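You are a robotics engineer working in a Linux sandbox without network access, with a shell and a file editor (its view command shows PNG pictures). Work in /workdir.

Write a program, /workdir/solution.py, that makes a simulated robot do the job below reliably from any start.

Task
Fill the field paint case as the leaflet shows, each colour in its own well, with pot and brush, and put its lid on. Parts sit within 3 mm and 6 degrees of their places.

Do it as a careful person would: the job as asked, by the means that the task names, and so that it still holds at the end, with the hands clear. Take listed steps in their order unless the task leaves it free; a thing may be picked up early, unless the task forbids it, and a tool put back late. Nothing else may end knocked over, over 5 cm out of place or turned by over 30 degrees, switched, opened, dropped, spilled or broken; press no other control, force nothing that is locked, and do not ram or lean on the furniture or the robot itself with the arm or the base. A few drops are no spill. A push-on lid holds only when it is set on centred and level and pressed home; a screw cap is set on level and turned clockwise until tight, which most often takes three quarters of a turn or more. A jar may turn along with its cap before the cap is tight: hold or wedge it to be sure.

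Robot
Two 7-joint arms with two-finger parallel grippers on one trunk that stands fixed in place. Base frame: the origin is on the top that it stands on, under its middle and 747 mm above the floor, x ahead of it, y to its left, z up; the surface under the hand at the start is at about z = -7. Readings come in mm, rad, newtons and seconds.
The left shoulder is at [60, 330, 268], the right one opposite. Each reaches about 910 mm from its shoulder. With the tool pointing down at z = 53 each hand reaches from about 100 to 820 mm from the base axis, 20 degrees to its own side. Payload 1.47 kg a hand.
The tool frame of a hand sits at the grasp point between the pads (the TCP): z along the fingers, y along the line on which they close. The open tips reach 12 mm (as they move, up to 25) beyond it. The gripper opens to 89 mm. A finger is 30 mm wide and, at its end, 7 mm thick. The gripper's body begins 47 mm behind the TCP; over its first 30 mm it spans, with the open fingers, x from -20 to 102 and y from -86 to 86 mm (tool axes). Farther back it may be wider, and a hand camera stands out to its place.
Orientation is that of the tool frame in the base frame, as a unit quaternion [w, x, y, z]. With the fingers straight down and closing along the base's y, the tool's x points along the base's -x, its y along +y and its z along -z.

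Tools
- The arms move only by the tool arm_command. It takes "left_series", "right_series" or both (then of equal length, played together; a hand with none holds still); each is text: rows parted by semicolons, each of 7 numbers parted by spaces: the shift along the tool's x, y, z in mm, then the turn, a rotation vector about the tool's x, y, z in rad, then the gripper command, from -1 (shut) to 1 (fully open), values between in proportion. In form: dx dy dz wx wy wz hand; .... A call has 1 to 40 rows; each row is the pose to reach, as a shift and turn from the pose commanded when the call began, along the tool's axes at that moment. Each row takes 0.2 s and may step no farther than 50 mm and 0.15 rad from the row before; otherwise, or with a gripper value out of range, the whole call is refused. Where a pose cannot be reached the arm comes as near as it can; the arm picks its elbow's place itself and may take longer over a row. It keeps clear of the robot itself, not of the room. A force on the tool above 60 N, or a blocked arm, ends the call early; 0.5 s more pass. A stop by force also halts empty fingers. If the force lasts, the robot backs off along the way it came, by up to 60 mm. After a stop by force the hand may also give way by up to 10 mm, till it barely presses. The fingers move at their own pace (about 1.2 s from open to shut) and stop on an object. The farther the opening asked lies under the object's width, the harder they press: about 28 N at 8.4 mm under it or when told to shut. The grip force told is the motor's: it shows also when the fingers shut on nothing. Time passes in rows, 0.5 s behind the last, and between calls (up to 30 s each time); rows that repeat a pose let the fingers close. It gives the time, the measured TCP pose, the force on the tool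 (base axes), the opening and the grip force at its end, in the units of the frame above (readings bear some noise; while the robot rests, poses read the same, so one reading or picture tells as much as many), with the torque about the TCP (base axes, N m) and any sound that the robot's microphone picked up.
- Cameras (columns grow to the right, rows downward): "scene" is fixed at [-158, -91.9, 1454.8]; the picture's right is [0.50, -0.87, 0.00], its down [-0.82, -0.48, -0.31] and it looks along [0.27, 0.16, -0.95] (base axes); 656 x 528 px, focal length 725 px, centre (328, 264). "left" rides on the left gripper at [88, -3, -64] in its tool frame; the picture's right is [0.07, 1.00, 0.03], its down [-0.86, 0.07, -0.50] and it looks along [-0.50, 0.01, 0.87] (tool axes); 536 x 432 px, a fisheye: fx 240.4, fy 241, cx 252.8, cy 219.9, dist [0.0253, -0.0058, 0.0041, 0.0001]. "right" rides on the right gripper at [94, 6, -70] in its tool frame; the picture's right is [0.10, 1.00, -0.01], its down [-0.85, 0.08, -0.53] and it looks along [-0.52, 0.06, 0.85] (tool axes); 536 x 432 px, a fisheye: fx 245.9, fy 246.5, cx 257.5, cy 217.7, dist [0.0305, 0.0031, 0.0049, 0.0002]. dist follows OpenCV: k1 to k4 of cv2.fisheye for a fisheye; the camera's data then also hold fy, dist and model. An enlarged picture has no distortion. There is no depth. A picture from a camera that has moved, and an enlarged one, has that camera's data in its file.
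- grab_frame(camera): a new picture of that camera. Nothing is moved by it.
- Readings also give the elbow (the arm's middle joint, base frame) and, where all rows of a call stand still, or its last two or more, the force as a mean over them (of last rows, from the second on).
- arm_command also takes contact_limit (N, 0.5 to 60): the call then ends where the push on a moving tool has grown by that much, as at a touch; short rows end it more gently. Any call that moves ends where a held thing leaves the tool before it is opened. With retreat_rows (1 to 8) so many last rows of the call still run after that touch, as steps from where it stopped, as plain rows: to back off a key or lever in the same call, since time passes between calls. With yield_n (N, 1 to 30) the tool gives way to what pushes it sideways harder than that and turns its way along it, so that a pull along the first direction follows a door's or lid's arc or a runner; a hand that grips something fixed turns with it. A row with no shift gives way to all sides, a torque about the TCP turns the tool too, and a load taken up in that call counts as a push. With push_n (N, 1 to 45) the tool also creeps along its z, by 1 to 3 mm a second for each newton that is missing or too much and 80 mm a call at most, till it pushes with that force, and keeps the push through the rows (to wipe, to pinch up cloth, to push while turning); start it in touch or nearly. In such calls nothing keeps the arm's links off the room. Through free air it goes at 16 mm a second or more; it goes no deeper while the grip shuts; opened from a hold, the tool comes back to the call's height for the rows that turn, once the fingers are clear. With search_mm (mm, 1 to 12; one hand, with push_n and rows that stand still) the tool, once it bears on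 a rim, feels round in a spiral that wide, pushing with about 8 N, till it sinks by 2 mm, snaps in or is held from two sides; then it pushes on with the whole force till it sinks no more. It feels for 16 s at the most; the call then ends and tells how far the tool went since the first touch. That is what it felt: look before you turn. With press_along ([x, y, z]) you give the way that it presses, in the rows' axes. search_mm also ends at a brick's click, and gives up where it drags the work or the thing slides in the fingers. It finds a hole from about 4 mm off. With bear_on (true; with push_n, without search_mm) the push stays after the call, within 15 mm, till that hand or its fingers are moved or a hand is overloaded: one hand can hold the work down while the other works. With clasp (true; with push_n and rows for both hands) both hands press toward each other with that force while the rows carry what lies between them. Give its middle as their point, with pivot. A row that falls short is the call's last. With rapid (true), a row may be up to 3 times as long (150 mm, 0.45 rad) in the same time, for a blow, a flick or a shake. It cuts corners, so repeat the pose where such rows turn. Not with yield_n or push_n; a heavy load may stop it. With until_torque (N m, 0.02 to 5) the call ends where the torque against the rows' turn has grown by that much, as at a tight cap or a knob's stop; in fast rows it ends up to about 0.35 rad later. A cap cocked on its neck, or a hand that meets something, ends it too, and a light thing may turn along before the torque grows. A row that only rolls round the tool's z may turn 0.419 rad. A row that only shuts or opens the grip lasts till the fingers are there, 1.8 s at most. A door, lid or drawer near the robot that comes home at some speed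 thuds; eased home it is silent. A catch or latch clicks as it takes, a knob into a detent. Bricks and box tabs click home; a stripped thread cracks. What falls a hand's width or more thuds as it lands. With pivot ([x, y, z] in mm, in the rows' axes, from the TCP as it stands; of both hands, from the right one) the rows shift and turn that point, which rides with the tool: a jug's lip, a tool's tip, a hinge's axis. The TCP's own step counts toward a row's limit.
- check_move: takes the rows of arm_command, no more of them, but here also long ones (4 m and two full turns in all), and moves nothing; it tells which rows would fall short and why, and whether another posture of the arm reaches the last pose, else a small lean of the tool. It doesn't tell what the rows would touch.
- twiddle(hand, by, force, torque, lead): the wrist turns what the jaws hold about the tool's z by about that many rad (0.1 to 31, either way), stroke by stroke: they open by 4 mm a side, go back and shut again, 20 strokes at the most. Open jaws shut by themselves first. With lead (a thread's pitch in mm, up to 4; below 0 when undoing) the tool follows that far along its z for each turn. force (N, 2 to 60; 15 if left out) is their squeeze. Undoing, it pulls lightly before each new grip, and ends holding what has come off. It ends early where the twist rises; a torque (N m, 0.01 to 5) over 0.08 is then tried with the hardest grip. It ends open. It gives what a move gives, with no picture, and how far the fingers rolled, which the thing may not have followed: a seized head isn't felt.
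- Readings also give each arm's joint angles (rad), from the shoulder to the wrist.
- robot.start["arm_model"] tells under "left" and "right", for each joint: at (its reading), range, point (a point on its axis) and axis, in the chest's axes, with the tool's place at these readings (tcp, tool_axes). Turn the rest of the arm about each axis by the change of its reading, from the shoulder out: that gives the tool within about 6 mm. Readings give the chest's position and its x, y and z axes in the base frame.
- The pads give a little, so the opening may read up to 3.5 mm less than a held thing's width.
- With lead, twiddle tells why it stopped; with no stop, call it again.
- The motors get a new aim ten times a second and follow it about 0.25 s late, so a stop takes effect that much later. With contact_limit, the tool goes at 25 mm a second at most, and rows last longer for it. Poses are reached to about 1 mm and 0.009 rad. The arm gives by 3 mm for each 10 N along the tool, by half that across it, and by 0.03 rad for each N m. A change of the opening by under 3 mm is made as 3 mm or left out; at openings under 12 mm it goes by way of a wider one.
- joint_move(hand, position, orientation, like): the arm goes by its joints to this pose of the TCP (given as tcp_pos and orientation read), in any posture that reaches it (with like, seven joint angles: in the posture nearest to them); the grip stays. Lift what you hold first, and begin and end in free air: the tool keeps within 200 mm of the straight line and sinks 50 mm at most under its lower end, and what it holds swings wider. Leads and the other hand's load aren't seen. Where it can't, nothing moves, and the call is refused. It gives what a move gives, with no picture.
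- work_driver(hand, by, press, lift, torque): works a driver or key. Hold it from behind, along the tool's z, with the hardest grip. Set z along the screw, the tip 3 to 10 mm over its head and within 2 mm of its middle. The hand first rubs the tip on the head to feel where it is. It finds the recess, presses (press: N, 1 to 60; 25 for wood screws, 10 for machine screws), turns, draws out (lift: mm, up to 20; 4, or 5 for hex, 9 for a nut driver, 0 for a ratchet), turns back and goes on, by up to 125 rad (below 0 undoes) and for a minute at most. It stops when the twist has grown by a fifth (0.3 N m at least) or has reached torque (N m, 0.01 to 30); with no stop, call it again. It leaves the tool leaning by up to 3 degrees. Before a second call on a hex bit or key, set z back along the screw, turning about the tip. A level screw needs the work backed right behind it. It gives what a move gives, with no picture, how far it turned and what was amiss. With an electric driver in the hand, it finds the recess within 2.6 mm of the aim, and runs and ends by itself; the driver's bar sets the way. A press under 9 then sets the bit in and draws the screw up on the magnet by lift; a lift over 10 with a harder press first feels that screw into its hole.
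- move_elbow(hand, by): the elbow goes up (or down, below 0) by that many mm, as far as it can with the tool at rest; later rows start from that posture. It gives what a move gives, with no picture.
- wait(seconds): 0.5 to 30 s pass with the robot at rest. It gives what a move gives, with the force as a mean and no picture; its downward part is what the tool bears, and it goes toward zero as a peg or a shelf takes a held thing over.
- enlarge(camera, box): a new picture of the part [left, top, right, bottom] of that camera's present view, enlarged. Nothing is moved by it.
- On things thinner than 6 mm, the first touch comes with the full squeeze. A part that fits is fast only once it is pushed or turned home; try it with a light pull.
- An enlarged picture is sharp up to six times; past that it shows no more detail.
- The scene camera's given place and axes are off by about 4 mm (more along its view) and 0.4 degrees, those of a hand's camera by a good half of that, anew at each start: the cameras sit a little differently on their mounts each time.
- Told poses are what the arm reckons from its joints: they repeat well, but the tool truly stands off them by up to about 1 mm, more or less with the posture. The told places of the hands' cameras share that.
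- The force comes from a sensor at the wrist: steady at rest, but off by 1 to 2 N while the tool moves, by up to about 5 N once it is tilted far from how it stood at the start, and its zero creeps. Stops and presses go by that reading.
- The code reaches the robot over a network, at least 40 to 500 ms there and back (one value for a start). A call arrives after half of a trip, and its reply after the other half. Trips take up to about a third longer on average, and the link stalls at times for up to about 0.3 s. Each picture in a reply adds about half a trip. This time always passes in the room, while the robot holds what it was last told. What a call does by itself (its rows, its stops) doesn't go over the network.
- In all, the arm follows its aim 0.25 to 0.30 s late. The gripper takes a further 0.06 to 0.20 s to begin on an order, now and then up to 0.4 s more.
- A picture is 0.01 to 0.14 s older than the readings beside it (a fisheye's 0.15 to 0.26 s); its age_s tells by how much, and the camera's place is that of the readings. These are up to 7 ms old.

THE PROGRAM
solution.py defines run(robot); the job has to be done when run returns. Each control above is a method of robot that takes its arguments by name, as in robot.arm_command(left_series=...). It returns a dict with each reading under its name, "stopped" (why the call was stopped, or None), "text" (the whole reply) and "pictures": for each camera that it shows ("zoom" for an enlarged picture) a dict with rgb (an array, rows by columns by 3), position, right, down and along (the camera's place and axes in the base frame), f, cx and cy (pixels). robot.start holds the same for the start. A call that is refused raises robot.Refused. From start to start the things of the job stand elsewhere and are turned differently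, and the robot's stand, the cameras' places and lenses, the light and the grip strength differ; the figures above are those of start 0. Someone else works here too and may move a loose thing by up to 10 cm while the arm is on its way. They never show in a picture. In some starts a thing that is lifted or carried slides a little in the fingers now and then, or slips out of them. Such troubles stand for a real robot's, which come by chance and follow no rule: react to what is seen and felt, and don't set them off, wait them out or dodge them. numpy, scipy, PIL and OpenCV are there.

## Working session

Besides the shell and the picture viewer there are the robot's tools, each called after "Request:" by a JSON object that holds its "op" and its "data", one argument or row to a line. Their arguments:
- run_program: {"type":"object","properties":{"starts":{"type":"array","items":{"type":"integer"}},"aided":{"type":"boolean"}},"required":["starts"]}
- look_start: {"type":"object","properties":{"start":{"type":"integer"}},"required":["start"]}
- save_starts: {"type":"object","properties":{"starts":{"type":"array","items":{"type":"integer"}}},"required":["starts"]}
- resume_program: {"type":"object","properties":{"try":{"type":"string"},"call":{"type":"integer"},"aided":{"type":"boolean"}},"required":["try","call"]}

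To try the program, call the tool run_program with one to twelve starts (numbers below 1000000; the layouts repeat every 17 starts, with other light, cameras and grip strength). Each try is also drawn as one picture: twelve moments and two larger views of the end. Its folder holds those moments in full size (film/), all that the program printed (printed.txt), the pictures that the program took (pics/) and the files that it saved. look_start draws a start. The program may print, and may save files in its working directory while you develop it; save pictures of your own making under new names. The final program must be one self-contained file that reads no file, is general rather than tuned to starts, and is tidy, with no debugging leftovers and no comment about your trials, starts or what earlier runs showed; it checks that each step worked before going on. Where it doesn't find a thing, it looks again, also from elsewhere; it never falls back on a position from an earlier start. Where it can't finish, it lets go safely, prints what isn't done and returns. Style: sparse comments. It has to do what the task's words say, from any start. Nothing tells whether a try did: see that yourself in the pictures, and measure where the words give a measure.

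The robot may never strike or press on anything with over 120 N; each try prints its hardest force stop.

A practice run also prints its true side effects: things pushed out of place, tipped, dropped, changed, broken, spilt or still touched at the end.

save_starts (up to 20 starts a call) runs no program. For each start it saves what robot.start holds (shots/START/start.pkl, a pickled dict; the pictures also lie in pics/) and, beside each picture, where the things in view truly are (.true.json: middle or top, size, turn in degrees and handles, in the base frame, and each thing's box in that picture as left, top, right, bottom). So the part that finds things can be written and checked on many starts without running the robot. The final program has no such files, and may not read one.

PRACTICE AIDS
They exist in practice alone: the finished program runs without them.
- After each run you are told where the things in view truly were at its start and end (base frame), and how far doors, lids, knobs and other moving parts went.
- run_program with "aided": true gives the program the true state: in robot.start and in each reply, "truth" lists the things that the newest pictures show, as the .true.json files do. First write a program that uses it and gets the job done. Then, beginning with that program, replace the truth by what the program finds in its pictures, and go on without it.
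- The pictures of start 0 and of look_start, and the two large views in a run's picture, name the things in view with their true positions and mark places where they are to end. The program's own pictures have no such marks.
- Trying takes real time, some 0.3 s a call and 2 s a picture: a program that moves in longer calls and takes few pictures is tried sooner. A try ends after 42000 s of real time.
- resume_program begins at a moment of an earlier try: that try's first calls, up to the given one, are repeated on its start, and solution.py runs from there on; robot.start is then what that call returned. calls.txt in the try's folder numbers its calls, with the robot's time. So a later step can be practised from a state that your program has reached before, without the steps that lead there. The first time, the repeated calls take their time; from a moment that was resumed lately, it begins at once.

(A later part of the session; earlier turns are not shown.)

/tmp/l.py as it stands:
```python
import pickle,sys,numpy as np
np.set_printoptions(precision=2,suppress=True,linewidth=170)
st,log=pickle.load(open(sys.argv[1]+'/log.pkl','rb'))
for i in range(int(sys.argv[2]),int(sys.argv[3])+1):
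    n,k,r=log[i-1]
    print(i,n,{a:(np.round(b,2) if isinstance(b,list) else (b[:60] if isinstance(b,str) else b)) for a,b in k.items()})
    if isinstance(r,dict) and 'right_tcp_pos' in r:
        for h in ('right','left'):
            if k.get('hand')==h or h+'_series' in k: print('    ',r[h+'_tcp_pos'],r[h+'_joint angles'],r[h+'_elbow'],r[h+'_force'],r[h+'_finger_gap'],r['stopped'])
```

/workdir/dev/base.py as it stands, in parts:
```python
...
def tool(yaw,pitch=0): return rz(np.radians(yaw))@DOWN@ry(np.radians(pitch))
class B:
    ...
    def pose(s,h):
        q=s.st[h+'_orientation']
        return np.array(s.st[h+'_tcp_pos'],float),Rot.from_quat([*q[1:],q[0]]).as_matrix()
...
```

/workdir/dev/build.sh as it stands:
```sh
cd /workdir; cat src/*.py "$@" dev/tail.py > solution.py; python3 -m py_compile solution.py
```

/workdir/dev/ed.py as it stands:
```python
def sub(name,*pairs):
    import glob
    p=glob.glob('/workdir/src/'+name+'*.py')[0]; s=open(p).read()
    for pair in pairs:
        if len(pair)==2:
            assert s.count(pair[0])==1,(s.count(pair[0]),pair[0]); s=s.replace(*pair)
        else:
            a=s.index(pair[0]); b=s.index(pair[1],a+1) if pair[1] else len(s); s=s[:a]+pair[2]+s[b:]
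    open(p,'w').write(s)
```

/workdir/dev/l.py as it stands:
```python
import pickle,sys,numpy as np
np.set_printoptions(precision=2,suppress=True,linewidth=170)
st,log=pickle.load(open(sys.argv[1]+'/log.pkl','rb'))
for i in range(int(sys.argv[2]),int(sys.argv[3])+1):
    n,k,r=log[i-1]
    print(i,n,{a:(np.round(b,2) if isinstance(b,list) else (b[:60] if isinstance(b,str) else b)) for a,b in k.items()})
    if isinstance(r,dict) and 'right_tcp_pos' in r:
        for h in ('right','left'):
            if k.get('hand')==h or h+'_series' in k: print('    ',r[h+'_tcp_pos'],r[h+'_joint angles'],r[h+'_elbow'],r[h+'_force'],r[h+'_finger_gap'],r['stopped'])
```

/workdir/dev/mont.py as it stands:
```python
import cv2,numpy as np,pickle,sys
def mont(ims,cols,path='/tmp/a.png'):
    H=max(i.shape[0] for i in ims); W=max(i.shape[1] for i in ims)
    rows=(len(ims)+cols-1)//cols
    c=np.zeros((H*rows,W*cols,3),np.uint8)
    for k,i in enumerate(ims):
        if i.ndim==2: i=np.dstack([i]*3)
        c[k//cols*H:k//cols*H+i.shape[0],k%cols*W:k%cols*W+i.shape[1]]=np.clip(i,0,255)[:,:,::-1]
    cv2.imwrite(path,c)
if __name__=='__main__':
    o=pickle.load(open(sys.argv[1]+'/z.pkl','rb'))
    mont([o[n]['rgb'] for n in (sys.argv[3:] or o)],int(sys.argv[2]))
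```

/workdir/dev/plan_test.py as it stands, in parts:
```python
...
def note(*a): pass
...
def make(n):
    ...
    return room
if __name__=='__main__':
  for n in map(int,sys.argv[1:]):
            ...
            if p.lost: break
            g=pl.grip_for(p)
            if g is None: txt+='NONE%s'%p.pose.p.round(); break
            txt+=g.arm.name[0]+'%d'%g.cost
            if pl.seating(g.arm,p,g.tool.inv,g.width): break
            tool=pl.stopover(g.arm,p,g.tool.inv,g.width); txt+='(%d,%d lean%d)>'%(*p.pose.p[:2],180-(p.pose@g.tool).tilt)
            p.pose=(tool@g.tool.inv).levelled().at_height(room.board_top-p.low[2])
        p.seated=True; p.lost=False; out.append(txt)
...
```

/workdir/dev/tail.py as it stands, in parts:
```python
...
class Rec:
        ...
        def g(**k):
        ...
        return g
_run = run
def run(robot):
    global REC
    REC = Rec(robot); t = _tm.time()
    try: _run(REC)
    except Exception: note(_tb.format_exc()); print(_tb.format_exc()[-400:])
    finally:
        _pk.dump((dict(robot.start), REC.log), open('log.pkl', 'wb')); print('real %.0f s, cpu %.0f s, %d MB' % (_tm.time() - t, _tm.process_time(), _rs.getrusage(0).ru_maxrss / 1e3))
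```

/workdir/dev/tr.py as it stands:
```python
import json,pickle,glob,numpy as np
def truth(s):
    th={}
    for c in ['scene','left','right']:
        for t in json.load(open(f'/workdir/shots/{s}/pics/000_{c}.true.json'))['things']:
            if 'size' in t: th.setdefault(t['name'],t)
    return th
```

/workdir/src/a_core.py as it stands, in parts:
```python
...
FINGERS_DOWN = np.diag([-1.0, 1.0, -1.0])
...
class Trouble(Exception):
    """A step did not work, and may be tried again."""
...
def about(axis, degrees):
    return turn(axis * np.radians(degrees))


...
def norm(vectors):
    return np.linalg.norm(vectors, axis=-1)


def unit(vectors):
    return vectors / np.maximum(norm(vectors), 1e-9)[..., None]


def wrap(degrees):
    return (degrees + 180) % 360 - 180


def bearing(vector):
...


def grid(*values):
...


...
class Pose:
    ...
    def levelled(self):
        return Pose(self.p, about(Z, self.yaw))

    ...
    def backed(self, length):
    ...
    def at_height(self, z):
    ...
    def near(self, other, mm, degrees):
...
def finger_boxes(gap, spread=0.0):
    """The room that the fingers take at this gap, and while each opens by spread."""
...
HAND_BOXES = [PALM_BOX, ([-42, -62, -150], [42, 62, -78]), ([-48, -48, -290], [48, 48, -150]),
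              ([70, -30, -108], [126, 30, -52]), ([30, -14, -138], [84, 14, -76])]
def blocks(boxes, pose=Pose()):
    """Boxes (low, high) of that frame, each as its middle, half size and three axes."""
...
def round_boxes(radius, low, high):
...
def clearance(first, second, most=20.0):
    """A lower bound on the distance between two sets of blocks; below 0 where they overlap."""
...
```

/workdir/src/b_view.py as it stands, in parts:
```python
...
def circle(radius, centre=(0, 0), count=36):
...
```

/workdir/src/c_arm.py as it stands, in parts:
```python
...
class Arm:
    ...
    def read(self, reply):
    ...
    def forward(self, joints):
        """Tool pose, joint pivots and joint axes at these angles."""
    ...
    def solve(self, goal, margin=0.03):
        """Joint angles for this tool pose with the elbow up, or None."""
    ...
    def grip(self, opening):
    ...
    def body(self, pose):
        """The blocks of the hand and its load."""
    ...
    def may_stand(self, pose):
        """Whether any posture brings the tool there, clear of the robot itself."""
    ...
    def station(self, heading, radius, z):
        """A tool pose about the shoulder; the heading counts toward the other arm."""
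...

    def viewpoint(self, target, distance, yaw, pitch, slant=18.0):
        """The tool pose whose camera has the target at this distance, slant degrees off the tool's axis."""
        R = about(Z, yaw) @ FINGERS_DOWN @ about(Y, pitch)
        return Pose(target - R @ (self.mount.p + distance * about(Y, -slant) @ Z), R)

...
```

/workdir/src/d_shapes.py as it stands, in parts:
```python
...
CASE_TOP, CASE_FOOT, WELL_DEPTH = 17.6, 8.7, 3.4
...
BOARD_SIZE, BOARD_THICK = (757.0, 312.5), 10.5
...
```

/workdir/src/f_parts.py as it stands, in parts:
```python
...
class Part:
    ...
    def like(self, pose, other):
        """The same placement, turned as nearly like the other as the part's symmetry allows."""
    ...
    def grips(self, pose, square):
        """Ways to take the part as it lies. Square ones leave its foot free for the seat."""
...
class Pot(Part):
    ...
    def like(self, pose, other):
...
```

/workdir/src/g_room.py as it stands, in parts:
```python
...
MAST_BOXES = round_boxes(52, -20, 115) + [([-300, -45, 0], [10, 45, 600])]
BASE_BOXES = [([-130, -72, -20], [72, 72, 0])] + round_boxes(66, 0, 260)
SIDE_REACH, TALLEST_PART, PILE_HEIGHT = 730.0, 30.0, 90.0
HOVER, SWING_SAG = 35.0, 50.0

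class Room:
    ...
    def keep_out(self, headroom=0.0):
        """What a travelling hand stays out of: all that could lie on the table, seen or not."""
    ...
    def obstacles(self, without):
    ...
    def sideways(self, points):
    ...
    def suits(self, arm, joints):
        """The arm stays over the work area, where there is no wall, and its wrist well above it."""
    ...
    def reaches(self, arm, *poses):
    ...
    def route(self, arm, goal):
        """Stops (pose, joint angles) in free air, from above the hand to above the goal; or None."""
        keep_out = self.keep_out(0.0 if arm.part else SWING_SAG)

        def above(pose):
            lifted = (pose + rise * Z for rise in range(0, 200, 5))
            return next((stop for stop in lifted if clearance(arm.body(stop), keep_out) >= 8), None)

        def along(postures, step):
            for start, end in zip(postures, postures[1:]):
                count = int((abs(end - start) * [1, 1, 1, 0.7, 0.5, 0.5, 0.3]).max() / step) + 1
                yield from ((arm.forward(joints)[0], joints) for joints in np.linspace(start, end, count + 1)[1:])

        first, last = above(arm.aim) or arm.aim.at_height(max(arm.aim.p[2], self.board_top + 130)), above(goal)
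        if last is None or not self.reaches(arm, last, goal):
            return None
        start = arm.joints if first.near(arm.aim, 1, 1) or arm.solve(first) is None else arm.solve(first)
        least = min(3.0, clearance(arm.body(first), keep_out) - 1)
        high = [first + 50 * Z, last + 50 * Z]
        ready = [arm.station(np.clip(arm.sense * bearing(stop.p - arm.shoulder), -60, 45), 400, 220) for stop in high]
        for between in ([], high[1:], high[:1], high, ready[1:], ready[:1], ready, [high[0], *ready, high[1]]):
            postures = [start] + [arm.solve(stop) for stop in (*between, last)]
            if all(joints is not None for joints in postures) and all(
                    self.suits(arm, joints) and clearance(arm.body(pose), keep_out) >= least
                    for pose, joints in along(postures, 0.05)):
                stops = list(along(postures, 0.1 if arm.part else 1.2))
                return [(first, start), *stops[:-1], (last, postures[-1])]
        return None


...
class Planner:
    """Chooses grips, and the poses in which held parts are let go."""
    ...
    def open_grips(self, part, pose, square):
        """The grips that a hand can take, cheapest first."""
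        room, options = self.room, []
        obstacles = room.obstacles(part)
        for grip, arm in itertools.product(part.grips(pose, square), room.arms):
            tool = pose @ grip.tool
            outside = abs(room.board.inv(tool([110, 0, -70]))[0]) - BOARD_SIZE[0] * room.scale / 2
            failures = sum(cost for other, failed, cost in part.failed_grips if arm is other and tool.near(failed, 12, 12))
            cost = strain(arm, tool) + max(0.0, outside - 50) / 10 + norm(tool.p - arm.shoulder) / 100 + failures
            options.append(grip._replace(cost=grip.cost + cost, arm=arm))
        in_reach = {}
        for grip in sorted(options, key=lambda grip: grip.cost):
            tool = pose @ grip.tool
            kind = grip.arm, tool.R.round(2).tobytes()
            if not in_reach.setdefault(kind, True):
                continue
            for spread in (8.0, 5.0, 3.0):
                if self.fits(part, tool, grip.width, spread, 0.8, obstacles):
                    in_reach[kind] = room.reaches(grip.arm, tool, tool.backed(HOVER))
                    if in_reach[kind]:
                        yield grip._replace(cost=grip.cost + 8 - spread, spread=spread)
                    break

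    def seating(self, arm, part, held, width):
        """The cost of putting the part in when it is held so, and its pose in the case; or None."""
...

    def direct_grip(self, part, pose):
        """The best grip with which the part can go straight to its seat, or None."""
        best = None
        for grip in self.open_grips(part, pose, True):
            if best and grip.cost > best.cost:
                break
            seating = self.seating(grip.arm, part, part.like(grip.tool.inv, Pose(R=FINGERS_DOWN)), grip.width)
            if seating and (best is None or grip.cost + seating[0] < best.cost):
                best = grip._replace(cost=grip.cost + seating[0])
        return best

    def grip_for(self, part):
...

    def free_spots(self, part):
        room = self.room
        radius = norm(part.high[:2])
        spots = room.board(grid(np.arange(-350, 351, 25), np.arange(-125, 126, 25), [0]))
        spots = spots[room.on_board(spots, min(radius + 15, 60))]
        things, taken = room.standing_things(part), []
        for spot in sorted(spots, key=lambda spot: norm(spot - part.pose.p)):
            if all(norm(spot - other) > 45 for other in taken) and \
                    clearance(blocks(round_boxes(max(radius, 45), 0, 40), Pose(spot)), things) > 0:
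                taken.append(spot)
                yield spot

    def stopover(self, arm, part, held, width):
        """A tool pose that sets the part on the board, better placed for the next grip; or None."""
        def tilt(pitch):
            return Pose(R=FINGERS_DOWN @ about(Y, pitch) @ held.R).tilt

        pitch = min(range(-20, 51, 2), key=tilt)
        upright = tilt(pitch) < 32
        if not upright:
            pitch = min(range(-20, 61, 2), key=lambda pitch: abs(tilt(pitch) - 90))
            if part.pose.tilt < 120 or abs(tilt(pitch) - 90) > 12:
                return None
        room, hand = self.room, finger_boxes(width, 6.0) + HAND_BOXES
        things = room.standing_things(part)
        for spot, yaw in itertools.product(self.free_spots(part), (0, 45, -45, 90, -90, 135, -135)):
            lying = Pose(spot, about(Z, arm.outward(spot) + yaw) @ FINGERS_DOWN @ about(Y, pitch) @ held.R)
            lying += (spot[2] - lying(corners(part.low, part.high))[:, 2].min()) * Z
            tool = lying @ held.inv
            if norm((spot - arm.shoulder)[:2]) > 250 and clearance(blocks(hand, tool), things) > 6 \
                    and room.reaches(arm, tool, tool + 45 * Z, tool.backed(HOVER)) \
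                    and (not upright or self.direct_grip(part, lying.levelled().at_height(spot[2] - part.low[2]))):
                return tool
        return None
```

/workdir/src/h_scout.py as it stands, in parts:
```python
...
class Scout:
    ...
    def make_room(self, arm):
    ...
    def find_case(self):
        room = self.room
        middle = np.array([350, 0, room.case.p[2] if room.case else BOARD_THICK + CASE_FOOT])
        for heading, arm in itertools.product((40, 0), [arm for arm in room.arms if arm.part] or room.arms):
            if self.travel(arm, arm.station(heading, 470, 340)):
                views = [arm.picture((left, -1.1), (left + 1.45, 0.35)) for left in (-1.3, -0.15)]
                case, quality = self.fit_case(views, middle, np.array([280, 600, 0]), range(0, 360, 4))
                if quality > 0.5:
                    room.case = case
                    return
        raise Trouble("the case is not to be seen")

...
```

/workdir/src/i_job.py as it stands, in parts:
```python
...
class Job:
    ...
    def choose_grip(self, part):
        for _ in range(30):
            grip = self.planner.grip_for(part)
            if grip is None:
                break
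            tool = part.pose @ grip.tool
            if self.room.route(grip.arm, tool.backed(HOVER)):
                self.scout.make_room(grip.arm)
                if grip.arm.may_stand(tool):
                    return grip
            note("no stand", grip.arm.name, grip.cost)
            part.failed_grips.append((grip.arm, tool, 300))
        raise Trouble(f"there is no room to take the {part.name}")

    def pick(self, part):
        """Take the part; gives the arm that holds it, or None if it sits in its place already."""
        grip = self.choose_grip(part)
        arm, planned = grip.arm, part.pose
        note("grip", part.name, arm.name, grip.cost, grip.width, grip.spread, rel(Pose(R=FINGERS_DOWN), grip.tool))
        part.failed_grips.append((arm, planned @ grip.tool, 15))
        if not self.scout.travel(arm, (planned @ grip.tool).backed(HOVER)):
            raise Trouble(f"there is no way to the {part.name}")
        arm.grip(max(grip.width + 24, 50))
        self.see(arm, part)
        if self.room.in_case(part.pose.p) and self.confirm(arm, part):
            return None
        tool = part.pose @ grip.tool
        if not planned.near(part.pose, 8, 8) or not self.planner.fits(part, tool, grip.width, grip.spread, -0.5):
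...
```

```bash
cd /workdir && echo "print = note" >> /tmp/x; python3 - <<'E'
s=open('/workdir/dev/tail.py').read()
s=s.replace("_run = run\n","_run = run\n_print = print\ndef print(*a):\n    if not str(a[0]).startswith('Trying'): _print(*a)\n").replace("_tb.format_exc()[-400:]","_tb.format_exc()[-120:]")
open('/workdir/dev/tail.py','w').write(s)
E
for s in 6 0 12; do echo == $s; grep -v "exam\|assign" runs/016_start$s/notes.txt | grep -n "no stand" | awk '{print $5, int($6)}' | head -70 | tr '\n' ' '; grep -c "no stand" runs/016_start$s/notes.txt; done; grep -A14 "SEATED pan 4" runs/016_start4/notes.txt | cut -c1-220; grep -B4 -A3 "no way to the pan 1" runs/016_start0/notes.txt | cut -c1-200
```

```text
== 6
right 10 right 11 right 310 right 311 right 610 right 611 right 910 right 911 right 1210 right 1211 right 1510 right 1511 right 1810 right 1811 right 2110 right 2111 right 2410 right 2411 right 2710 right 2711 right 3010 right 3011 right 3310 right 3311 right 3610 right 3611 right 3910 right 3911 right 4210 right 4211 right 4510 right 4511 right 4810 right 4811 right 5110 right 5111 right 5410 right 5411 right 5710 right 5711 right 6010 right 6011 right 6310 right 6311 right 6610 right 6611 right 6910 right 6911 right 7210 right 7211 right 7510 right 7511 right 7810 right 7811 right 8110 right 8111 right 8410 right 8411 right 8710 right 8711 right 9010 right 9011 right 9310 right 9311 right 9610 right 9611 right 9910 right 9911 right 10210 right 10211 420
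== 0
right 48 right 348 right 648 right 948 right 1248 right 1548 right 1848 right 2148 right 2448 right 2748 right 3048 right 3348 right 3648 right 3948 right 4248 right 4548 right 4848 right 5148 right 5448 right 5748 right 6048 right 6348 right 6648 right 6948 right 7248 right 7548 right 7848 right 8148 right 8448 right 8748 right 9048 right 9348 right 9648 right 9948 right 10248 right 10548 right 10848 right 11148 right 11448 right 11748 right 12048 right 12348 right 12648 right 12948 right 13248 right 13548 right 13848 right 14148 right 14448 right 14748 right 15048 right 15348 right 15648 right 15948 right 16248 right 16548 right 16848 right 17148 right 17448 right 17748 right 18048 right 18348 right 18648 right 18948 right 19248 right 19548 right 19848 right 20148 right 20448 right 20748 420
== 12
left 33 left 333 left 633 left 933 left 1233 left 1533 left 1833 left 2133 left 2433 left 2733 left 3033 left 3333 left 3633 left 3933 left 4233 left 4533 left 4833 left 5133 left 5433 left 5733 left 6033 left 6333 left 6633 left 6933 left 7233 left 7533 left 7833 left 8133 left 8433 left 8733 left 9033 left 9333 left 9633 left 9933 left 10233 left 10533 left 10833 left 11133 left 11433 left 11733 left 12033 left 12333 left 12633 left 12933 left 13233 left 13533 left 13833 left 14133 left 14433 left 14733 left 15033 left 15333 left 15633 left 15933 left 16233 left 16533 left 16833 left 17133 left 17433 left 17733 left 18033 left 18333 left 18633 left 18933 left 19233 left 19533 left 19833 left 20133 left 20433 left 20733 420
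#244 t353 SEATED pan 4 [ 1.  -0.3  0.6 -0.  -0.5  0. ]
#245 t353 grip pan 5 left 15.37 31.87 8.00 [ -5.    0.  -23.3   0.    0.    0. ]
#247 t356 REFUSED joint_move it found no way there; nothing moved
#247 t356 TROUBLE there is no way to the pan 5
#249 t358 grip pan 5 left 30.37 31.87 8.00 [ -5.    0.  -23.3   0.    0.    0. ]
#250 t358 REFUSED joint_move it found no way there; nothing moved
#250 t358 TROUBLE there is no way to the pan 5
#252 t360 grip pan 5 left 45.37 31.87 8.00 [ -5.    0.  -23.3   0.    0.    0. ]
#253 t360 REFUSED joint_move it found no way there; nothing moved
#253 t360 TROUBLE there is no way to the pan 5
#255 t363 grip pan 5 left 60.37 31.87 8.00 [ -5.    0.  -23.3   0.    0.    0. ]
#256 t363 REFUSED joint_move it found no way there; nothing moved
#256 t363 TROUBLE there is no way to the pan 5
#258 t366 grip pan 5 left 75.37 31.87 8.00 [ -5.    0.  -23.3   0.    0.    0. ]
#259 t366 REFUSED joint_move it found no way there; nothing moved
#129 t143 assign pan 5 [ 219.38 -308.6     9.37] 0.00 0.82 [0.5  0.4  0.67] [0.55 0.43 0.78]
#129 t143 assign pan 9 [ 103.55 -185.14   -1.49] 0.01 0.66 [1.06 0.95 0.73] [0.98 0.86 0.68]
#130 t143 grip pan 1 right 6.62 33.13 8.00 [  0.   0. -23.   0.   0.   0.]
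#131 t143 REFUSED joint_move it found no way there; nothing moved
#131 t143 TROUBLE there is no way to the pan 1
#133 t147 grip pan 1 right 11.03 33.13 8.00 [   0.    0.  -23.   -0.   -0. -180.]
#139 t157 exam pan 1 [130.62 148.83  -1.49] 0.84 0.72 [ 0.2 -0.2  1.2  0.  -0.7 -0.1]
#143 t161 gap 33.30 [0.2 0.1 0.1]
```

```bash
cd /workdir && python3 dev/l.py runs/016_start0 128 136; python3 dev/l.py runs/016_start4 243 250; python3 - <<'E'
import pickle
for s,ii in ((0,[130]),(4,[245,249]),(6,[-2]),(12,[-2]),(0,[-5,-4,-3,-2,-1])):
    st,log=pickle.load(open(f'/workdir/runs/016_start{s}/log.pkl','rb'))
    for i in ii:
        n,k,r=log[i-1]; print(s,i,n,r['text'][:300] if n=='check_move' else '')
E
```

```text
128 enlarge {'camera': 'right', 'box': array([237,  72, 323, 151])}
129 enlarge {'camera': 'right', 'box': array([130, 107, 208, 187])}
130 check_move {'right_series': '134.00567 -417.96726 218.05733 -0.17394 0.11242 -1.98813 1.0'}
131 joint_move {'hand': 'right', 'position': array([130.62, 148.83, 216.5 ]), 'orientation': array([ 0.  ,  0.39,  0.92, -0.  ]), 'like': array([ 1.42,  0.06,  0.  ,  2.01,  0.  ,  1.08, -0.92])}
132 arm_command {'right_series': '0.00000 0.00000 0.00000 0.00000 0.00000 0.00000 1.00000;0.00'}
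     [188.2, -275.2, 259.8] [0.386, -1.1, 0.003, 2.697, 0.009, 1.717, 0.035] [-160.1, -419.1, 448.0] [0.0, -0.3, 0.6] 88.7 None
133 check_move {'right_series': '134.00567 -417.96726 218.05733 0.10013 0.15493 1.14457 1.000'}
134 joint_move {'hand': 'right', 'position': array([257.42, -76.72, 237.11]), 'orientation': array([ 0.04,  0.99, -0.11, -0.02]), 'like': array([ 0.91, -0.44,  0.  ,  2.43,  0.  ,  1.25,  1.13])}
     [257.2, -77.1, 237.2] [0.862, -0.445, 0.04, 2.426, 0.019, 1.246, 1.114] [7.2, -389.1, 555.0] [0.1, -0.4, 0.4] 88.7 None
135 joint_move {'hand': 'right', 'position': array([130.62, 148.83, 106.5 ]), 'orientation': array([ 0.  ,  0.92, -0.39,  0.  ]), 'like': array([1.43, 0.21, 0.  , 2.15, 0.  , 0.78, 2.22])}
     [130.1, 148.9, 105.8] [1.415, 0.216, 0.01, 2.149, -0.005, 0.782, 2.218] [77.1, -217.0, 543.1] [-0.4, 0.0, 0.0] 88.7 None
136 check_move {'right_series': '-0.00033 -0.00019 50.00000 0.00000 0.00000 0.00000 1.00000'}
243 enlarge {'camera': 'left', 'box': array([221, 217, 310, 306])}
244 enlarge {'camera': 'left', 'box': array([173,  61, 458, 333])}
245 check_move {'left_series': '201.16051 271.94218 55.18335 0.01347 -0.00141 -0.29600 0.258'}
246 arm_command {'left_series': '0.07584 0.29406 -22.49795 0.00000 0.00000 0.00000 0.25833;0.'}
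     [351.5, 38.9, 119.2] [0.723, -0.023, 0.058, 2.405, 0.017, 0.766, -0.913] [91.9, 297.0, 561.9] [-0.5, 0.1, 0.0] 56.0 None
247 joint_move {'hand': 'left', 'position': array([  58.88, -131.71,  218.15]), 'orientation': array([ 0.  ,  0.77, -0.64,  0.  ]), 'like': array([ 1.57, -0.01,  0.  ,  2.09, -0.  ,  1.07,  0.19])}
248 arm_command {'left_series': '0.00000 0.00000 0.00000 0.00000 0.00000 0.00000 0.25833;0.00'}
     [351.6, 38.8, 118.9] [0.723, -0.021, 0.058, 2.405, 0.017, 0.766, -0.913] [93.0, 297.1, 561.9] [-0.3, -0.4, 0.3] 56.0 None
249 check_move {'left_series': '201.00883 271.35405 100.17925 0.01347 -0.00141 -0.29600 0.25'}
250 joint_move {'hand': 'left', 'position': array([  58.88, -131.71,  218.15]), 'orientation': array([ 0.  ,  0.77, -0.64,  0.  ]), 'like': array([ 1.57, -0.01,  0.  ,  2.09, -0.  ,  1.07,  0.19])}
0 130 check_move every row is in reach
4 245 check_move every row is in reach
4 249 check_move every row is in reach
6 -2 check_move right hand would fall short: row 1 (row 1: the arm would meet the other arm; short by 43.0 mm and 0.175 rad; no clear posture reaches the last pose from here; it does with the tool turned by [0.244, 0.087, 0.0] rad about the base axes)
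12 -2 check_move left hand would fall short: row 1 (row 1: the arm would meet the other arm; short by 48.0 mm and 0.0 rad; no clear posture reaches the last pose from here; it does with the tool turned by [-0.244, 0.087, 0.017] rad about the base axes)
0 -5 arm_command 
0 -4 arm_command 
0 -3 arm_command 
0 -2 arm_command 
0 -1 arm_command 
```

View /workdir/runs/016_start4/film.png

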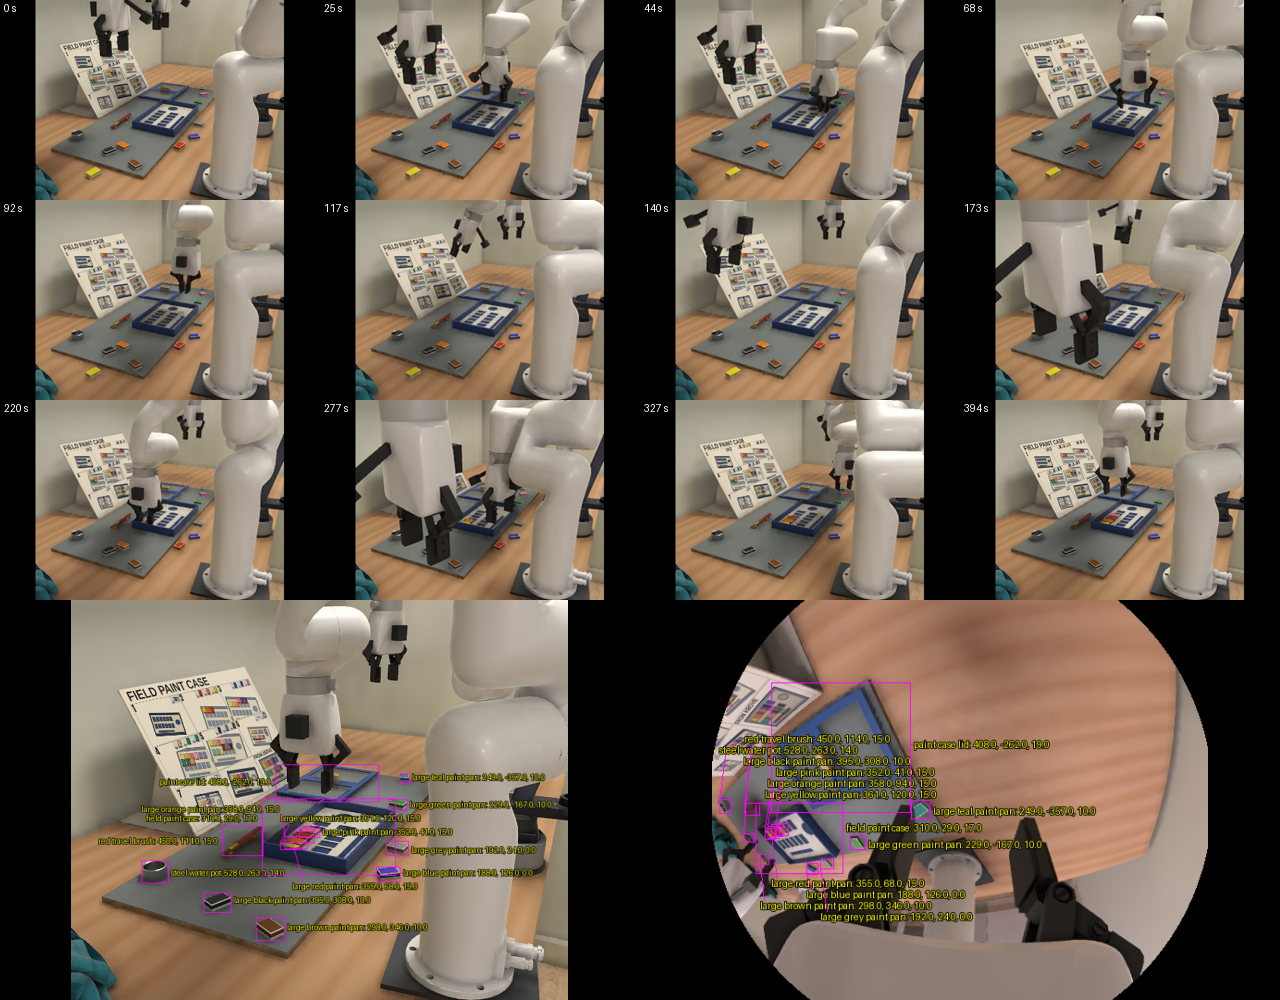

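```bash
cd /workdir && cat > /tmp/t.py <<'E'
exec(open('/workdir/dev/lib.py').read())
import matplotlib; matplotlib.use('Agg'); import matplotlib.pyplot as plt
E
python3 /tmp/t.py 2>&1 | tail -1; cat > /tmp/t.py <<'E'
exec(open('/workdir/dev/lib.py').read())
out=sum([pickle.load(open(f'runs/015_start{s}/out.pkl','rb')) for s in (0,6)],[])
im=np.full((560,1300,3),255,np.uint8)
px=lambda p:(int(650-p[1]*1.2),int(480-p[0]*1.2))
for y in(330,-330): cv2.circle(im,px((60,y)),60,(0,0,0),1)
cv2.circle(im,px((0,0)),60,(0,0,0),1)
for name,p,R,c,q,t in out:
    P=Pose(p,R)
    if P.tilt<175: continue
    bad='no clear' in t
    if not bad and 'fall short' in t: continue
    col=((255,0,0) if 'other arm' in t else (255,150,0)) if bad else (0,160,0)
    cv2.circle(im,px(p),4,col,-1); cv2.line(im,px(p),px(P([15,0,0])),col,1)
sc=cv2.imread('shots/6/pics/000_scene.png')[:,:,::-1]
big=np.full((560+528,1300,3),255,np.uint8); big[:560]=im; big[560:,:656]=sc
cv2.imwrite('/tmp/a.png',big[:,:,::-1])
E
python3 /tmp/t.py
```

```text
ModuleNotFoundError: No module named 'matplotlib'
```

View /tmp/a.png

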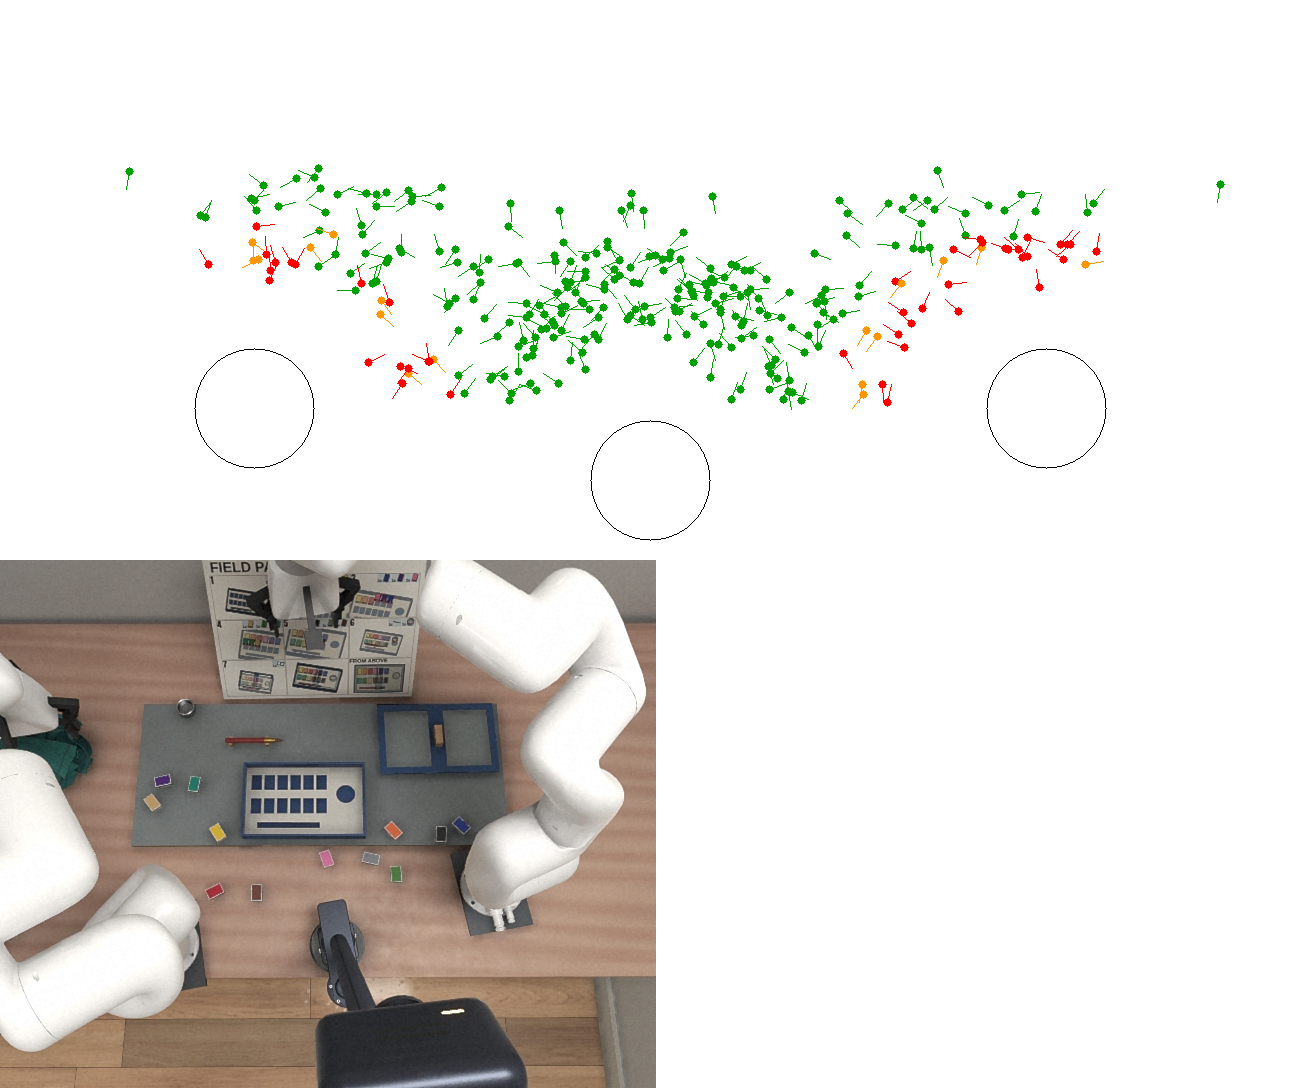

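```bash
cd /workdir && cat > /tmp/t.py <<'E'
exec(open('/workdir/dev/lib.py').read())
out=sum([pickle.load(open(f'runs/015_start{s}/out.pkl','rb')) for s in (0,6)],[])
for own in (False,True):
  S=[]
  for name,p,R,c,q,t in out:
    k=int(np.argmin(c))
    if k==0 or ((k==1)==(name=='right'))!=own: continue
    bad='no clear' in t
    if not bad and 'fall short' in t: continue
    S.append((blocks(finger_boxes(88.7)+HAND_BOXES,Pose(p,R)),Pose([60,-330 if k==1 else 330,0]),bad))
  bad=np.array([s[2] for s in S]); res=[]
  low={r:np.array([clearance(b,blocks(round_boxes(r,0,600),P)) for b,P,_ in S]) for r in (52,58,64,70,76)}
  for z in (170,200,230,260):
    for r in (60,70,80,90,100,110):
      hi=np.array([clearance(b,blocks(round_boxes(r,z,600),P)) for b,P,_ in S])
      for rl,lo in low.items():
        pred=np.minimum(lo,hi)<0.8; res.append(((pred!=bad).sum(),(pred&~bad).sum(),rl,z,r))
  print(own,len(S),bad.sum(),[tuple(map(int,r)) for r in sorted(res)[:8]])
E
python3 /tmp/t.py
```

```text
False 351 146 [(55, 42, 64, 170, 90), (57, 41, 52, 170, 90), (57, 42, 58, 170, 90), (57, 44, 70, 170, 90), (58, 31, 64, 200, 90), (60, 23, 64, 170, 80), (61, 29, 70, 170, 80), (61, 31, 64, 230, 90)]
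True 117 17 [(3, 2, 70, 170, 60), (3, 2, 70, 170, 70), (3, 2, 70, 170, 80), (3, 2, 70, 200, 60), (3, 2, 70, 200, 70), (3, 2, 70, 200, 80), (3, 2, 70, 200, 90), (3, 2, 70, 230, 60)]
```

```bash
cd /workdir && cat > /tmp/e.py <<'E'
exec(open('/workdir/dev/ed.py').read())
sub('g',('round_boxes(66, 0, 260)','round_boxes(68, 0, 170) + round_boxes(84, 170, 330)'),
('''            lifted = (pose + rise * Z for rise in range(0, 200, 5))
''','''            inward = unit((TABLE_MIDDLE - pose.p) * [1, 1, 0])
            lifted = (pose + rise * Z + shift * inward
                      for rise, shift in sorted(grid(range(0, 200, 10), (0, 25, 50, 80)), key=sum))
'''),
('HOVER, SWING_SAG','TABLE_MIDDLE = np.array([350.0, 0, 0])\nHOVER, SWING_SAG'),
('''            failures = sum(cost for other, failed, cost in part.failed_grips if arm is other and tool.near(failed, 12, 12))
''','''            failures = sum(arm is other and tool.near(failed, 12, 15) for other, failed in part.failed_grips)
'''),(' + failures\n            options.append(',' + 20 * failures\n            if failures < 2:\n                options.append('))
sub('h',('middle = np.array([350, 0, room.case.p[2] if room.case else BOARD_THICK + CASE_FOOT])','middle = TABLE_MIDDLE + (room.case.p[2] if room.case else BOARD_THICK + CASE_FOOT) * Z'))
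sub('i',('part.failed_grips.append((grip.arm, tool, 300))','part.failed_grips += [(grip.arm, tool)] * 2'),('planned @ grip.tool, 15))','planned @ grip.tool))'),
('''        raise Trouble(f"there is no room to take''','''        part.lost, part.failed_grips = True, []
        raise Trouble(f"there is no room to take'''))
s=open('/workdir/dev/plan_test.py').read()
s=s.replace("""            if pl.seating(g.arm,p,g.tool.inv,g.width): break
""","""            a=g.arm; txt+=go(room,a,(p.pose@g.tool).backed(HOVER)); a.part,a.held,a.gap=p,g.tool.inv,g.width; a.aim=p.pose@g.tool+HOVER*Z; a.joints=a.solve(a.aim)
            if a.joints is None: txt+='NOLIFT'; a.joints=a.solve(p.pose@g.tool)
            st=pl.seating(g.arm,p,p.like(g.tool.inv,Pose(R=FINGERS_DOWN)) if isinstance(p,Brush) else g.tool.inv,g.width)
            if st: txt+=go(room,a,room.case@st[1]@a.held.inv+HOVER*Z); a.part=None; a.gap=56; break
""").replace("""            p.pose=(tool@""","""            txt+=go(room,a,tool+45*Z); a.part=None; a.gap=56
            p.pose=(tool@""").replace("if __name__","""def go(room,a,goal):
    r=room.route(a,goal); a.aim=goal; a.joints=a.solve(goal); return '' if r else 'NOROUTE'
if __name__""")
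open('/workdir/dev/plan_test.py','w').write(s)
E
python3 /tmp/e.py && sh dev/build.sh; (python3 dev/plan_test.py 0 1 2 3 4 5 6 7 8 > /tmp/p1 2>&1 &  python3 dev/plan_test.py 9 10 11 12 13 14 15 16 > /tmp/p2 2>&1; wait); cat /tmp/p1 /tmp/p2
```

```text
0 r6 l5 r7 r6 l9 r26 r4 l8 l13 l6(242,408 lean10)>l4 l12(171,-78 lean0)>r5 l5 l9 l4 r6 4s
1 l13 r28 l7 r5NOROUTE l6 l7 l9(137,482 lean19)>l5 l6 l6 l16(249,683 lean10)>l9 r10 r4NOROUTE l17 l5 l6 7s
2 l4 r23 r5 r5 r15(137,-413 lean30)>r5 r8 r16(168,57 lean0)>l5 r5 NONE[ 122. -254.   -1.] l5 l6 l3 l6 l5 r5 5s
3 r6 l4 l13 r8 l7 r12 l3 r17(230,-300 lean19)>r4 r4 r22(169,366 lean10)>r8 l6 r9 l5 l3 r6 6s
4 l6 l8 r10 l9 l26 l5 l11 r4 l8 l8 l13(192,24 lean0)>r4 l5 l9 l5 r6 4s
5 r8 l5 r6 l8 l4 r16(163,179 lean0)>l4 r4 r16(103,-229 lean30)>r4 r5 r14(178,251 lean19)>r8 r8 r6 r11 l4 r6 6s
6 l5 r5 r14(149,224 lean19)>r6 r7 l5 r17(191,-296 lean30)>r4 r7 r22 l6 r5 r6 l37 r6 l5 r6 5s
7 r11 l7 l6 r15NOROUTE(34,-211 lean30)>NOROUTEr7 r16(168,-264 lean30)>r7 l6 l7 l6 r5 l12 l9 l6 r6 l5 r6 20s
8 r8 r11 l9 l7 r7 l7 l7 r15(85,-21 lean10)>r4 r5 l28 l4 r30 l9 l5 r6 4s
9 l6 l14 r15 l8 l5 r36 l7 l11 l5 r4 l5 l4 l9 l4 r6 3s
10 r5 r8 l7 r4 l9 r4 r46 l29 l8 l11 l5 r27 r7 l5 r7 3s
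11 r6 l5 l12 r8 l4 l32 r6 l7 l8 r10 l6 r7 l6 l4 r6 2s
12 r7 l35 l7 r38 l9 l7 r4 r9 l8 r6 l6 l5 l5 l4 r5 3s
13 l4 r6 r11 l8 l12 l5 l7 r5 r10 r6 r5 l18(188,249 lean30)>l4 l5 l5 r6 3s
14 l6 l13 l8 l9 l8 l18(194,523 lean0)>l10 l4 l7 r10(156,206 lean10)>l7 l7 r7 l7 l18 l5 l6 7s
15 l3 l14 l5 l17(119,-210 lean19)>l8 r4 r13(59,83 lean0)>r9 l3 l27(169,-304 lean20)>l8 r9(184,314 lean10)>r16 l8 l6 r9 l10 l3 r6 7s
16 r7 l14(172,-287 lean19)>l30 r8 l7 r16(70,-219 lean30)>r4 r5 l6 l6 l10 l6 l11(52,-82 lean19)>r5 l8 l9 l5 r6 14s
```

```bash
cd /workdir && cat > /tmp/t.py <<'E'
src=open('/workdir/dev/plan_test.py').read().replace("a.aim=goal; a.joints","dbg(room,a,goal) if not r else 0; a.aim=goal; a.joints")
def dbg(room,a,goal):
    ko=room.keep_out(0 if a.part else 50)
    print(a.name,bool(a.part),'from',a.aim.p,a.joints,'to',goal.p,goal.yaw,a.solve(goal),'case',room.case.p)
    for P in (a.aim,goal):
        inward=unit((TABLE_MIDDLE-P.p)*[1,1,0])
        for rise,shift in sorted(grid(range(0,200,10),(0,25,50,80)),key=sum):
            s=P+rise*Z+shift*inward
            if clearance(a.body(s),ko)>=8:
                q=a.solve(s); print('  ',rise,shift,q,q is not None and (room.suits(a,q),room.sideways(a.forward(q)[1]).max())); break
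exec(src)
E
python3 /tmp/t.py 1 7
```

```text
right False from [332.03 367.37  78.2 ] [ 1.19  1.22  0.    0.59  0.04  1.22 -0.33] to [286.24  13.01  71.14] -83.00000000000001 [ 0.99  0.08  0.    2.45 -0.    0.6  -0.71] case [286.   306.    15.88]
   50.0 0.0 None False
   50.0 0.0 [ 0.99 -0.03  0.    2.41 -0.    0.76 -0.71] (np.True_, np.float64(658.6266498886021))
right False from [275.81 296.01  76.55] [ 1.24  0.83  0.    1.27 -0.    1.05 -0.26] to [247.07 -85.52  71.14] -165.0 [ 0.92 -0.24  0.    2.81 -0.    0.57  0.65] case [286.   306.    15.88]
   50.0 0.0 [ 1.24  0.77  0.    1.22 -0.    1.15 -0.26] (np.True_, np.float64(650.2226746787949))
   50.0 0.0 [ 0.92 -0.39  0.    2.76 -0.    0.77  0.65] (np.False_, np.float64(742.9457471124504))
1 l13 r28 l7 r5NOROUTE l6 l7 l9(137,482 lean19)>l5 l6 l6 l16(249,683 lean10)>l9 r10 r4NOROUTE l17 l5 l6 6s
right False from [347.01 112.02  77.45] [ 1.    0.39  0.    2.   -0.    0.76 -0.38] to [  14.34 -199.19   59.21] -31.00000000000002 [ 2.2  -0.41  0.    2.99 -0.22  1.07 -0.24] case [290.    30.    16.59]
   50.0 0.0 [ 1.    0.3   0.    1.96 -0.    0.88 -0.38] (np.True_, np.float64(397.233693178689))
   70.0 0.0 [ 2.22 -0.65  0.    2.9  -0.19  1.39 -0.3 ] (np.True_, np.float64(515.636140927206))
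right True from [  29.34 -208.2    63.9 ] [ 2.17 -0.51  0.    3.04 -0.23  1.11 -0.27] to [ 407.28 -101.45   86.52] -101.72706662758145 [ 0.69  0.23  0.    2.17 -0.25  1.03 -0.52] case [290.    30.    16.59]
   0.0 0.0 [ 0.69  0.23  0.    2.17 -0.25  1.03 -0.52] (np.True_, np.float64(397.233693178689))
7 r11 l7 l6 r15NOROUTE(34,-211 lean30)>NOROUTEr7 r16(168,-264 lean30)>r7 l6 l7 l6 r5 l12 l9 l6 r6 l5 r6 21s
```

```bash
cd /workdir && cat > /tmp/e.py <<'E'
exec(open('/workdir/dev/ed.py').read())
sub('g',('round_boxes(68, 0, 170) + round_boxes(84, 170, 330)','round_boxes(62, 0, 170) + round_boxes(78, 170, 330)'),
('TABLE_MIDDLE = np.array([350.0, 0, 0])\n',''),
('        def above(pose):','        def along(','''        def above(pose):
            inward = unit((arm.station(arm.front_heading(pose), 400, 0).p - pose.p) * [1, 1, 0])
            for rise, shift in sorted(grid(range(0, 200, 10), (0, 25, 50, 80)), key=sum):
                stop = pose + rise * Z + shift * inward
                if clearance(arm.body(stop), keep_out) >= 6 and (rise + shift == 0 or self.reaches(arm, stop)):
                    return stop
            return None

        def in_front(pose):
            R = about(Z, arm.sense * arm.front_heading(pose) - bearing(pose.p - arm.shoulder))
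            return Pose(arm.shoulder - R @ arm.shoulder, R) @ pose

'''),
('        high = [first + 50','            postures = [start]','''        detours = ([end + 50 * Z for end in (first, last)], [in_front(end) for end in (first, last)],
                   [arm.station(arm.front_heading(end), 400, 220) for end in (first, last)])
        longest = [detours[1][0], *detours[2], detours[1][1]]
        for between in [[]] + [some for both in detours for some in (both[1:], both[:1], both)] + [longest]:
'''),
('    def direct_grip(','    def free_spots','''    def direct_grips(self, part, pose):
        """The grips with which the part can go straight to its seat, best first."""
        waiting = []
        for grip in self.open_grips(part, pose, True):
            while waiting and waiting[0].cost <= grip.cost:
                yield waiting.pop(0)
            seating = self.seating(grip.arm, part, part.like(grip.tool.inv, Pose(R=FINGERS_DOWN)), grip.width)
            if seating:
                waiting = sorted(waiting + [grip._replace(cost=grip.cost + seating[0])], key=lambda grip: grip.cost)
        yield from waiting

    def grips_for(self, part):
        yield from self.direct_grips(part, part.pose)
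        for grip in itertools.islice(self.open_grips(part, part.pose, False), 400):
            if self.stopover(grip.arm, part, grip.tool.inv, grip.width):
                yield grip

'''),
('self.direct_grip(part, lying.levelled().at_height(spot[2] - part.low[2]))','any(self.direct_grips(part, lying.levelled().at_height(spot[2] - part.low[2])))'))
sub('h',('middle = TABLE_MIDDLE + (room.case.p[2] if room.case else BOARD_THICK + CASE_FOOT) * Z','middle = np.array([350, 0, room.case.p[2] if room.case else BOARD_THICK + CASE_FOOT])'))
sub('c',('''    def viewpoint(''','''    def front_heading(self, pose):
        """The heading over the open table that is nearest to that of the pose."""
        return np.clip(self.sense * bearing(pose.p - self.shoulder), -60, 45)

    def viewpoint('''))
sub('i',('        for _ in range(30):','        part.lost, part.failed','''        barred = []
        for grip in self.planner.grips_for(part):
            arm, tool = grip.arm, part.pose @ grip.tool
            if any(arm is other and tool.near(pose, 8, 8) for other, pose in barred):
                continue
            if self.room.route(arm, tool.backed(HOVER)):
                self.scout.make_room(arm)
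                if arm.may_stand(tool):
                    return grip
            note("no stand", arm.name, grip.cost)
            barred.append((arm, tool))
'''))
s=open('/workdir/dev/plan_test.py').read()
open('/workdir/dev/plan_test.py','w').write(s.replace('g=pl.grip_for(p)','g=next(pl.grips_for(p),None)'))
E
python3 /tmp/e.py && sh dev/build.sh; (python3 dev/plan_test.py 0 1 2 3 4 5 6 7 8 > /tmp/p1 2>&1 &  python3 dev/plan_test.py 9 10 11 12 13 14 15 16 > /tmp/p2 2>&1; wait); cat /tmp/p1 /tmp/p2
```

```text
0 r6 l5 r7 r6 l9 r7 r4 l8 l13 l6(242,408 lean10)>l4 l12(171,-78 lean0)>r5 l5 l9 l4 r6 4s
1 l13 r28 l7 r5 l6 l7 l9(137,482 lean19)>l5 l6 l6 l16(249,683 lean10)>l9 r10 r4 l17 l5 l6 7s
2 l4 r23 r5 r5 r15(137,-413 lean30)>r5 r8 r16(168,57 lean0)>l5 r5 NONE[ 122. -254.   -1.] l5 l6 l3 l6 l5 r5 5s
3 r6 l4 l13 r8 l7 r12 l3 r17(230,-300 lean19)>r4 r4 r22(169,366 lean10)>r28 l6 r9 l5 l3 r6 5s
4 l6 l8 r10 l9 l10 l5 l11 r4 l8 l8 l13(192,24 lean0)>r4 l5 l9 l5 r6 4s
5 r8 l5 r6 l8 l4 r16(163,179 lean0)>l4 r4 r16(103,-229 lean30)>r4 r5 r12(178,251 lean10)>r7 r8 r6 r11 l4 r6 6s
6 l5 r5 r14(149,224 lean19)>r6 r7 l5 r17(191,-296 lean30)>r4 r7 l11 l6 r5 r6 l30 r6 l5 r6 4s
7 r11 l7 l6 r15NOROUTE(34,-211 lean30)>NOROUTEr7 r16(168,-264 lean30)>r7 l6 l7 l6 r5 l12 l9 l6 r6 l5 r6 21s
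8 r8 r11 l9 l7 r7 l7 l7 r15(85,-21 lean10)>r4 r5 l13 l4 r28 l9 l5 r6 3s
9 l6 l9 r15 l8 l5 r36 l7 l11 l5 r4 l5 l4 l9 l4 r6 3s
10 r5 r8 l7 r4 l9 r4 r46 l29 l8 l11 l5 r7 r7 l5 r7 3s
11 r6 l5 l12 r8 l4 l32 r6 l7 l8 r10 l6 r7 l6 l4 r6 2s
12 r7 l33 l7 r32 l9 l7 r4 r9 l8 r6 l6 l5 l5 l4 r5 3s
13 l4 r6 r10 l8 l12 l5 l7 r5 r10 r6 r5 r20(188,249 lean10)>l5 l5 l5 r6 3s
14 l6 l13 l8 l9 l8 l18(194,523 lean0)>l10 l4 l7 r10(156,206 lean10)>l7 l7 r7 l7 l18 l5 l6 8s
15 l3 l14 l5 l14(119,-210 lean19)>l8 r4 r13(59,83 lean0)>r9 l3 l27(169,-304 lean20)>l8 r30 l8 l6 r9 l10 l3 r6 6s
16 r7 l13(172,-287 lean10)>l11 r8 l7 r16(70,-219 lean30)>r4 r5 l6 l6 l10 l6 l11(52,-82 lean19)>r5 l8 l9 l5 r6 12s
```

```bash
cd /workdir && cat > /tmp/t.py <<'E'
import sys; sys.argv=sys.argv[:1]
exec(open('/workdir/dev/plan_test.py').read())
import collections
room=make(2); pl=Planner(room); p=room.parts[8]
for q in room.parts[:8]: q.seated=True
print(p.pose.p,p.pose.yaw,[ (q.name,q.pose.p) for q in room.parts[9:] if not q.lost and norm(q.pose.p-p.pose.p)<120])
gs=list(pl.open_grips(p,p.pose,False)); print(len(gs))
a=room.arms[0]; obs=room.obstacles(p); seen={}
for g in p.grips(p.pose,False):
    tool=p.pose@g.tool; key=(round(g.width),round(wrap(bearing(tool.R[:,1])-90)),tuple(tool.R[:,2].round(2)))
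    c=clearance(blocks(finger_boxes(g.width,3)+HAND_BOXES,tool),obs)
    if c>seen.get(key,(-99,))[0]: seen[key]=(c,[room.reaches(b,tool) for b in room.arms],[room.reaches(b,tool.backed(35)) for b in room.arms],a.solve(tool,-1))
for k,v in seen.items():
    if v[0]>-5: print(k[:2],np.array(k[2]),round(v[0],1),*v[1:])
print(a.limits.T)
room=make(7); pl=Planner(room); p=room.parts[3]
for q in room.parts[:3]: q.seated=True
print(p.pose.p,p.pose.yaw)
barred=[]
for g in pl.open_grips(p,p.pose,False):
    tool=p.pose@g.tool
    if any(g.arm is o and tool.near(t,30,5) for o,t in barred): continue
    barred.append((g.arm,tool)); print(g.arm.name,round(g.cost),tool.R[:,2],tool.R[:,0],bool(room.route(g.arm,tool.backed(35))))
E
python3 /tmp/t.py
```

```text
[ 122.   -254.     -0.65] -50.99999999999999 []
0
(21, -141) [-0.27 -0.22 -0.94] -0.0 [False, True] [True, True] [ 0.79 -0.56  0.    3.19  0.05  0.85  0.07]
(21, -141) [-0.13 -0.11 -0.98] -0.2 [False, True] [False, True] [ 0.81 -0.92  0.    3.35  0.03  0.89  0.11]
[[-3.05 -2.02 -3.05 -0.05 -3.05 -1.66 -3.05]
 [ 3.05  2.06  3.05  3.16  3.05  3.11  3.05]]
[  34.   -211.      3.48] -211.0
right 16 [ 0.43 -0.26 -0.87] [-0.74  0.45 -0.5 ] False
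left 18 [ 0.29 -0.18 -0.94] [-0.81  0.48 -0.34] False
left 23 [ 0.43 -0.26 -0.87] [-0.74  0.45 -0.5 ] False
left 24 [ 0.15 -0.09 -0.98] [-0.84  0.51 -0.17] True
left 28 [-0.09 -0.15 -0.98] [ 0.51  0.84 -0.17] True
left 32 [-0.18 -0.29 -0.94] [ 0.48  0.81 -0.34] True
```

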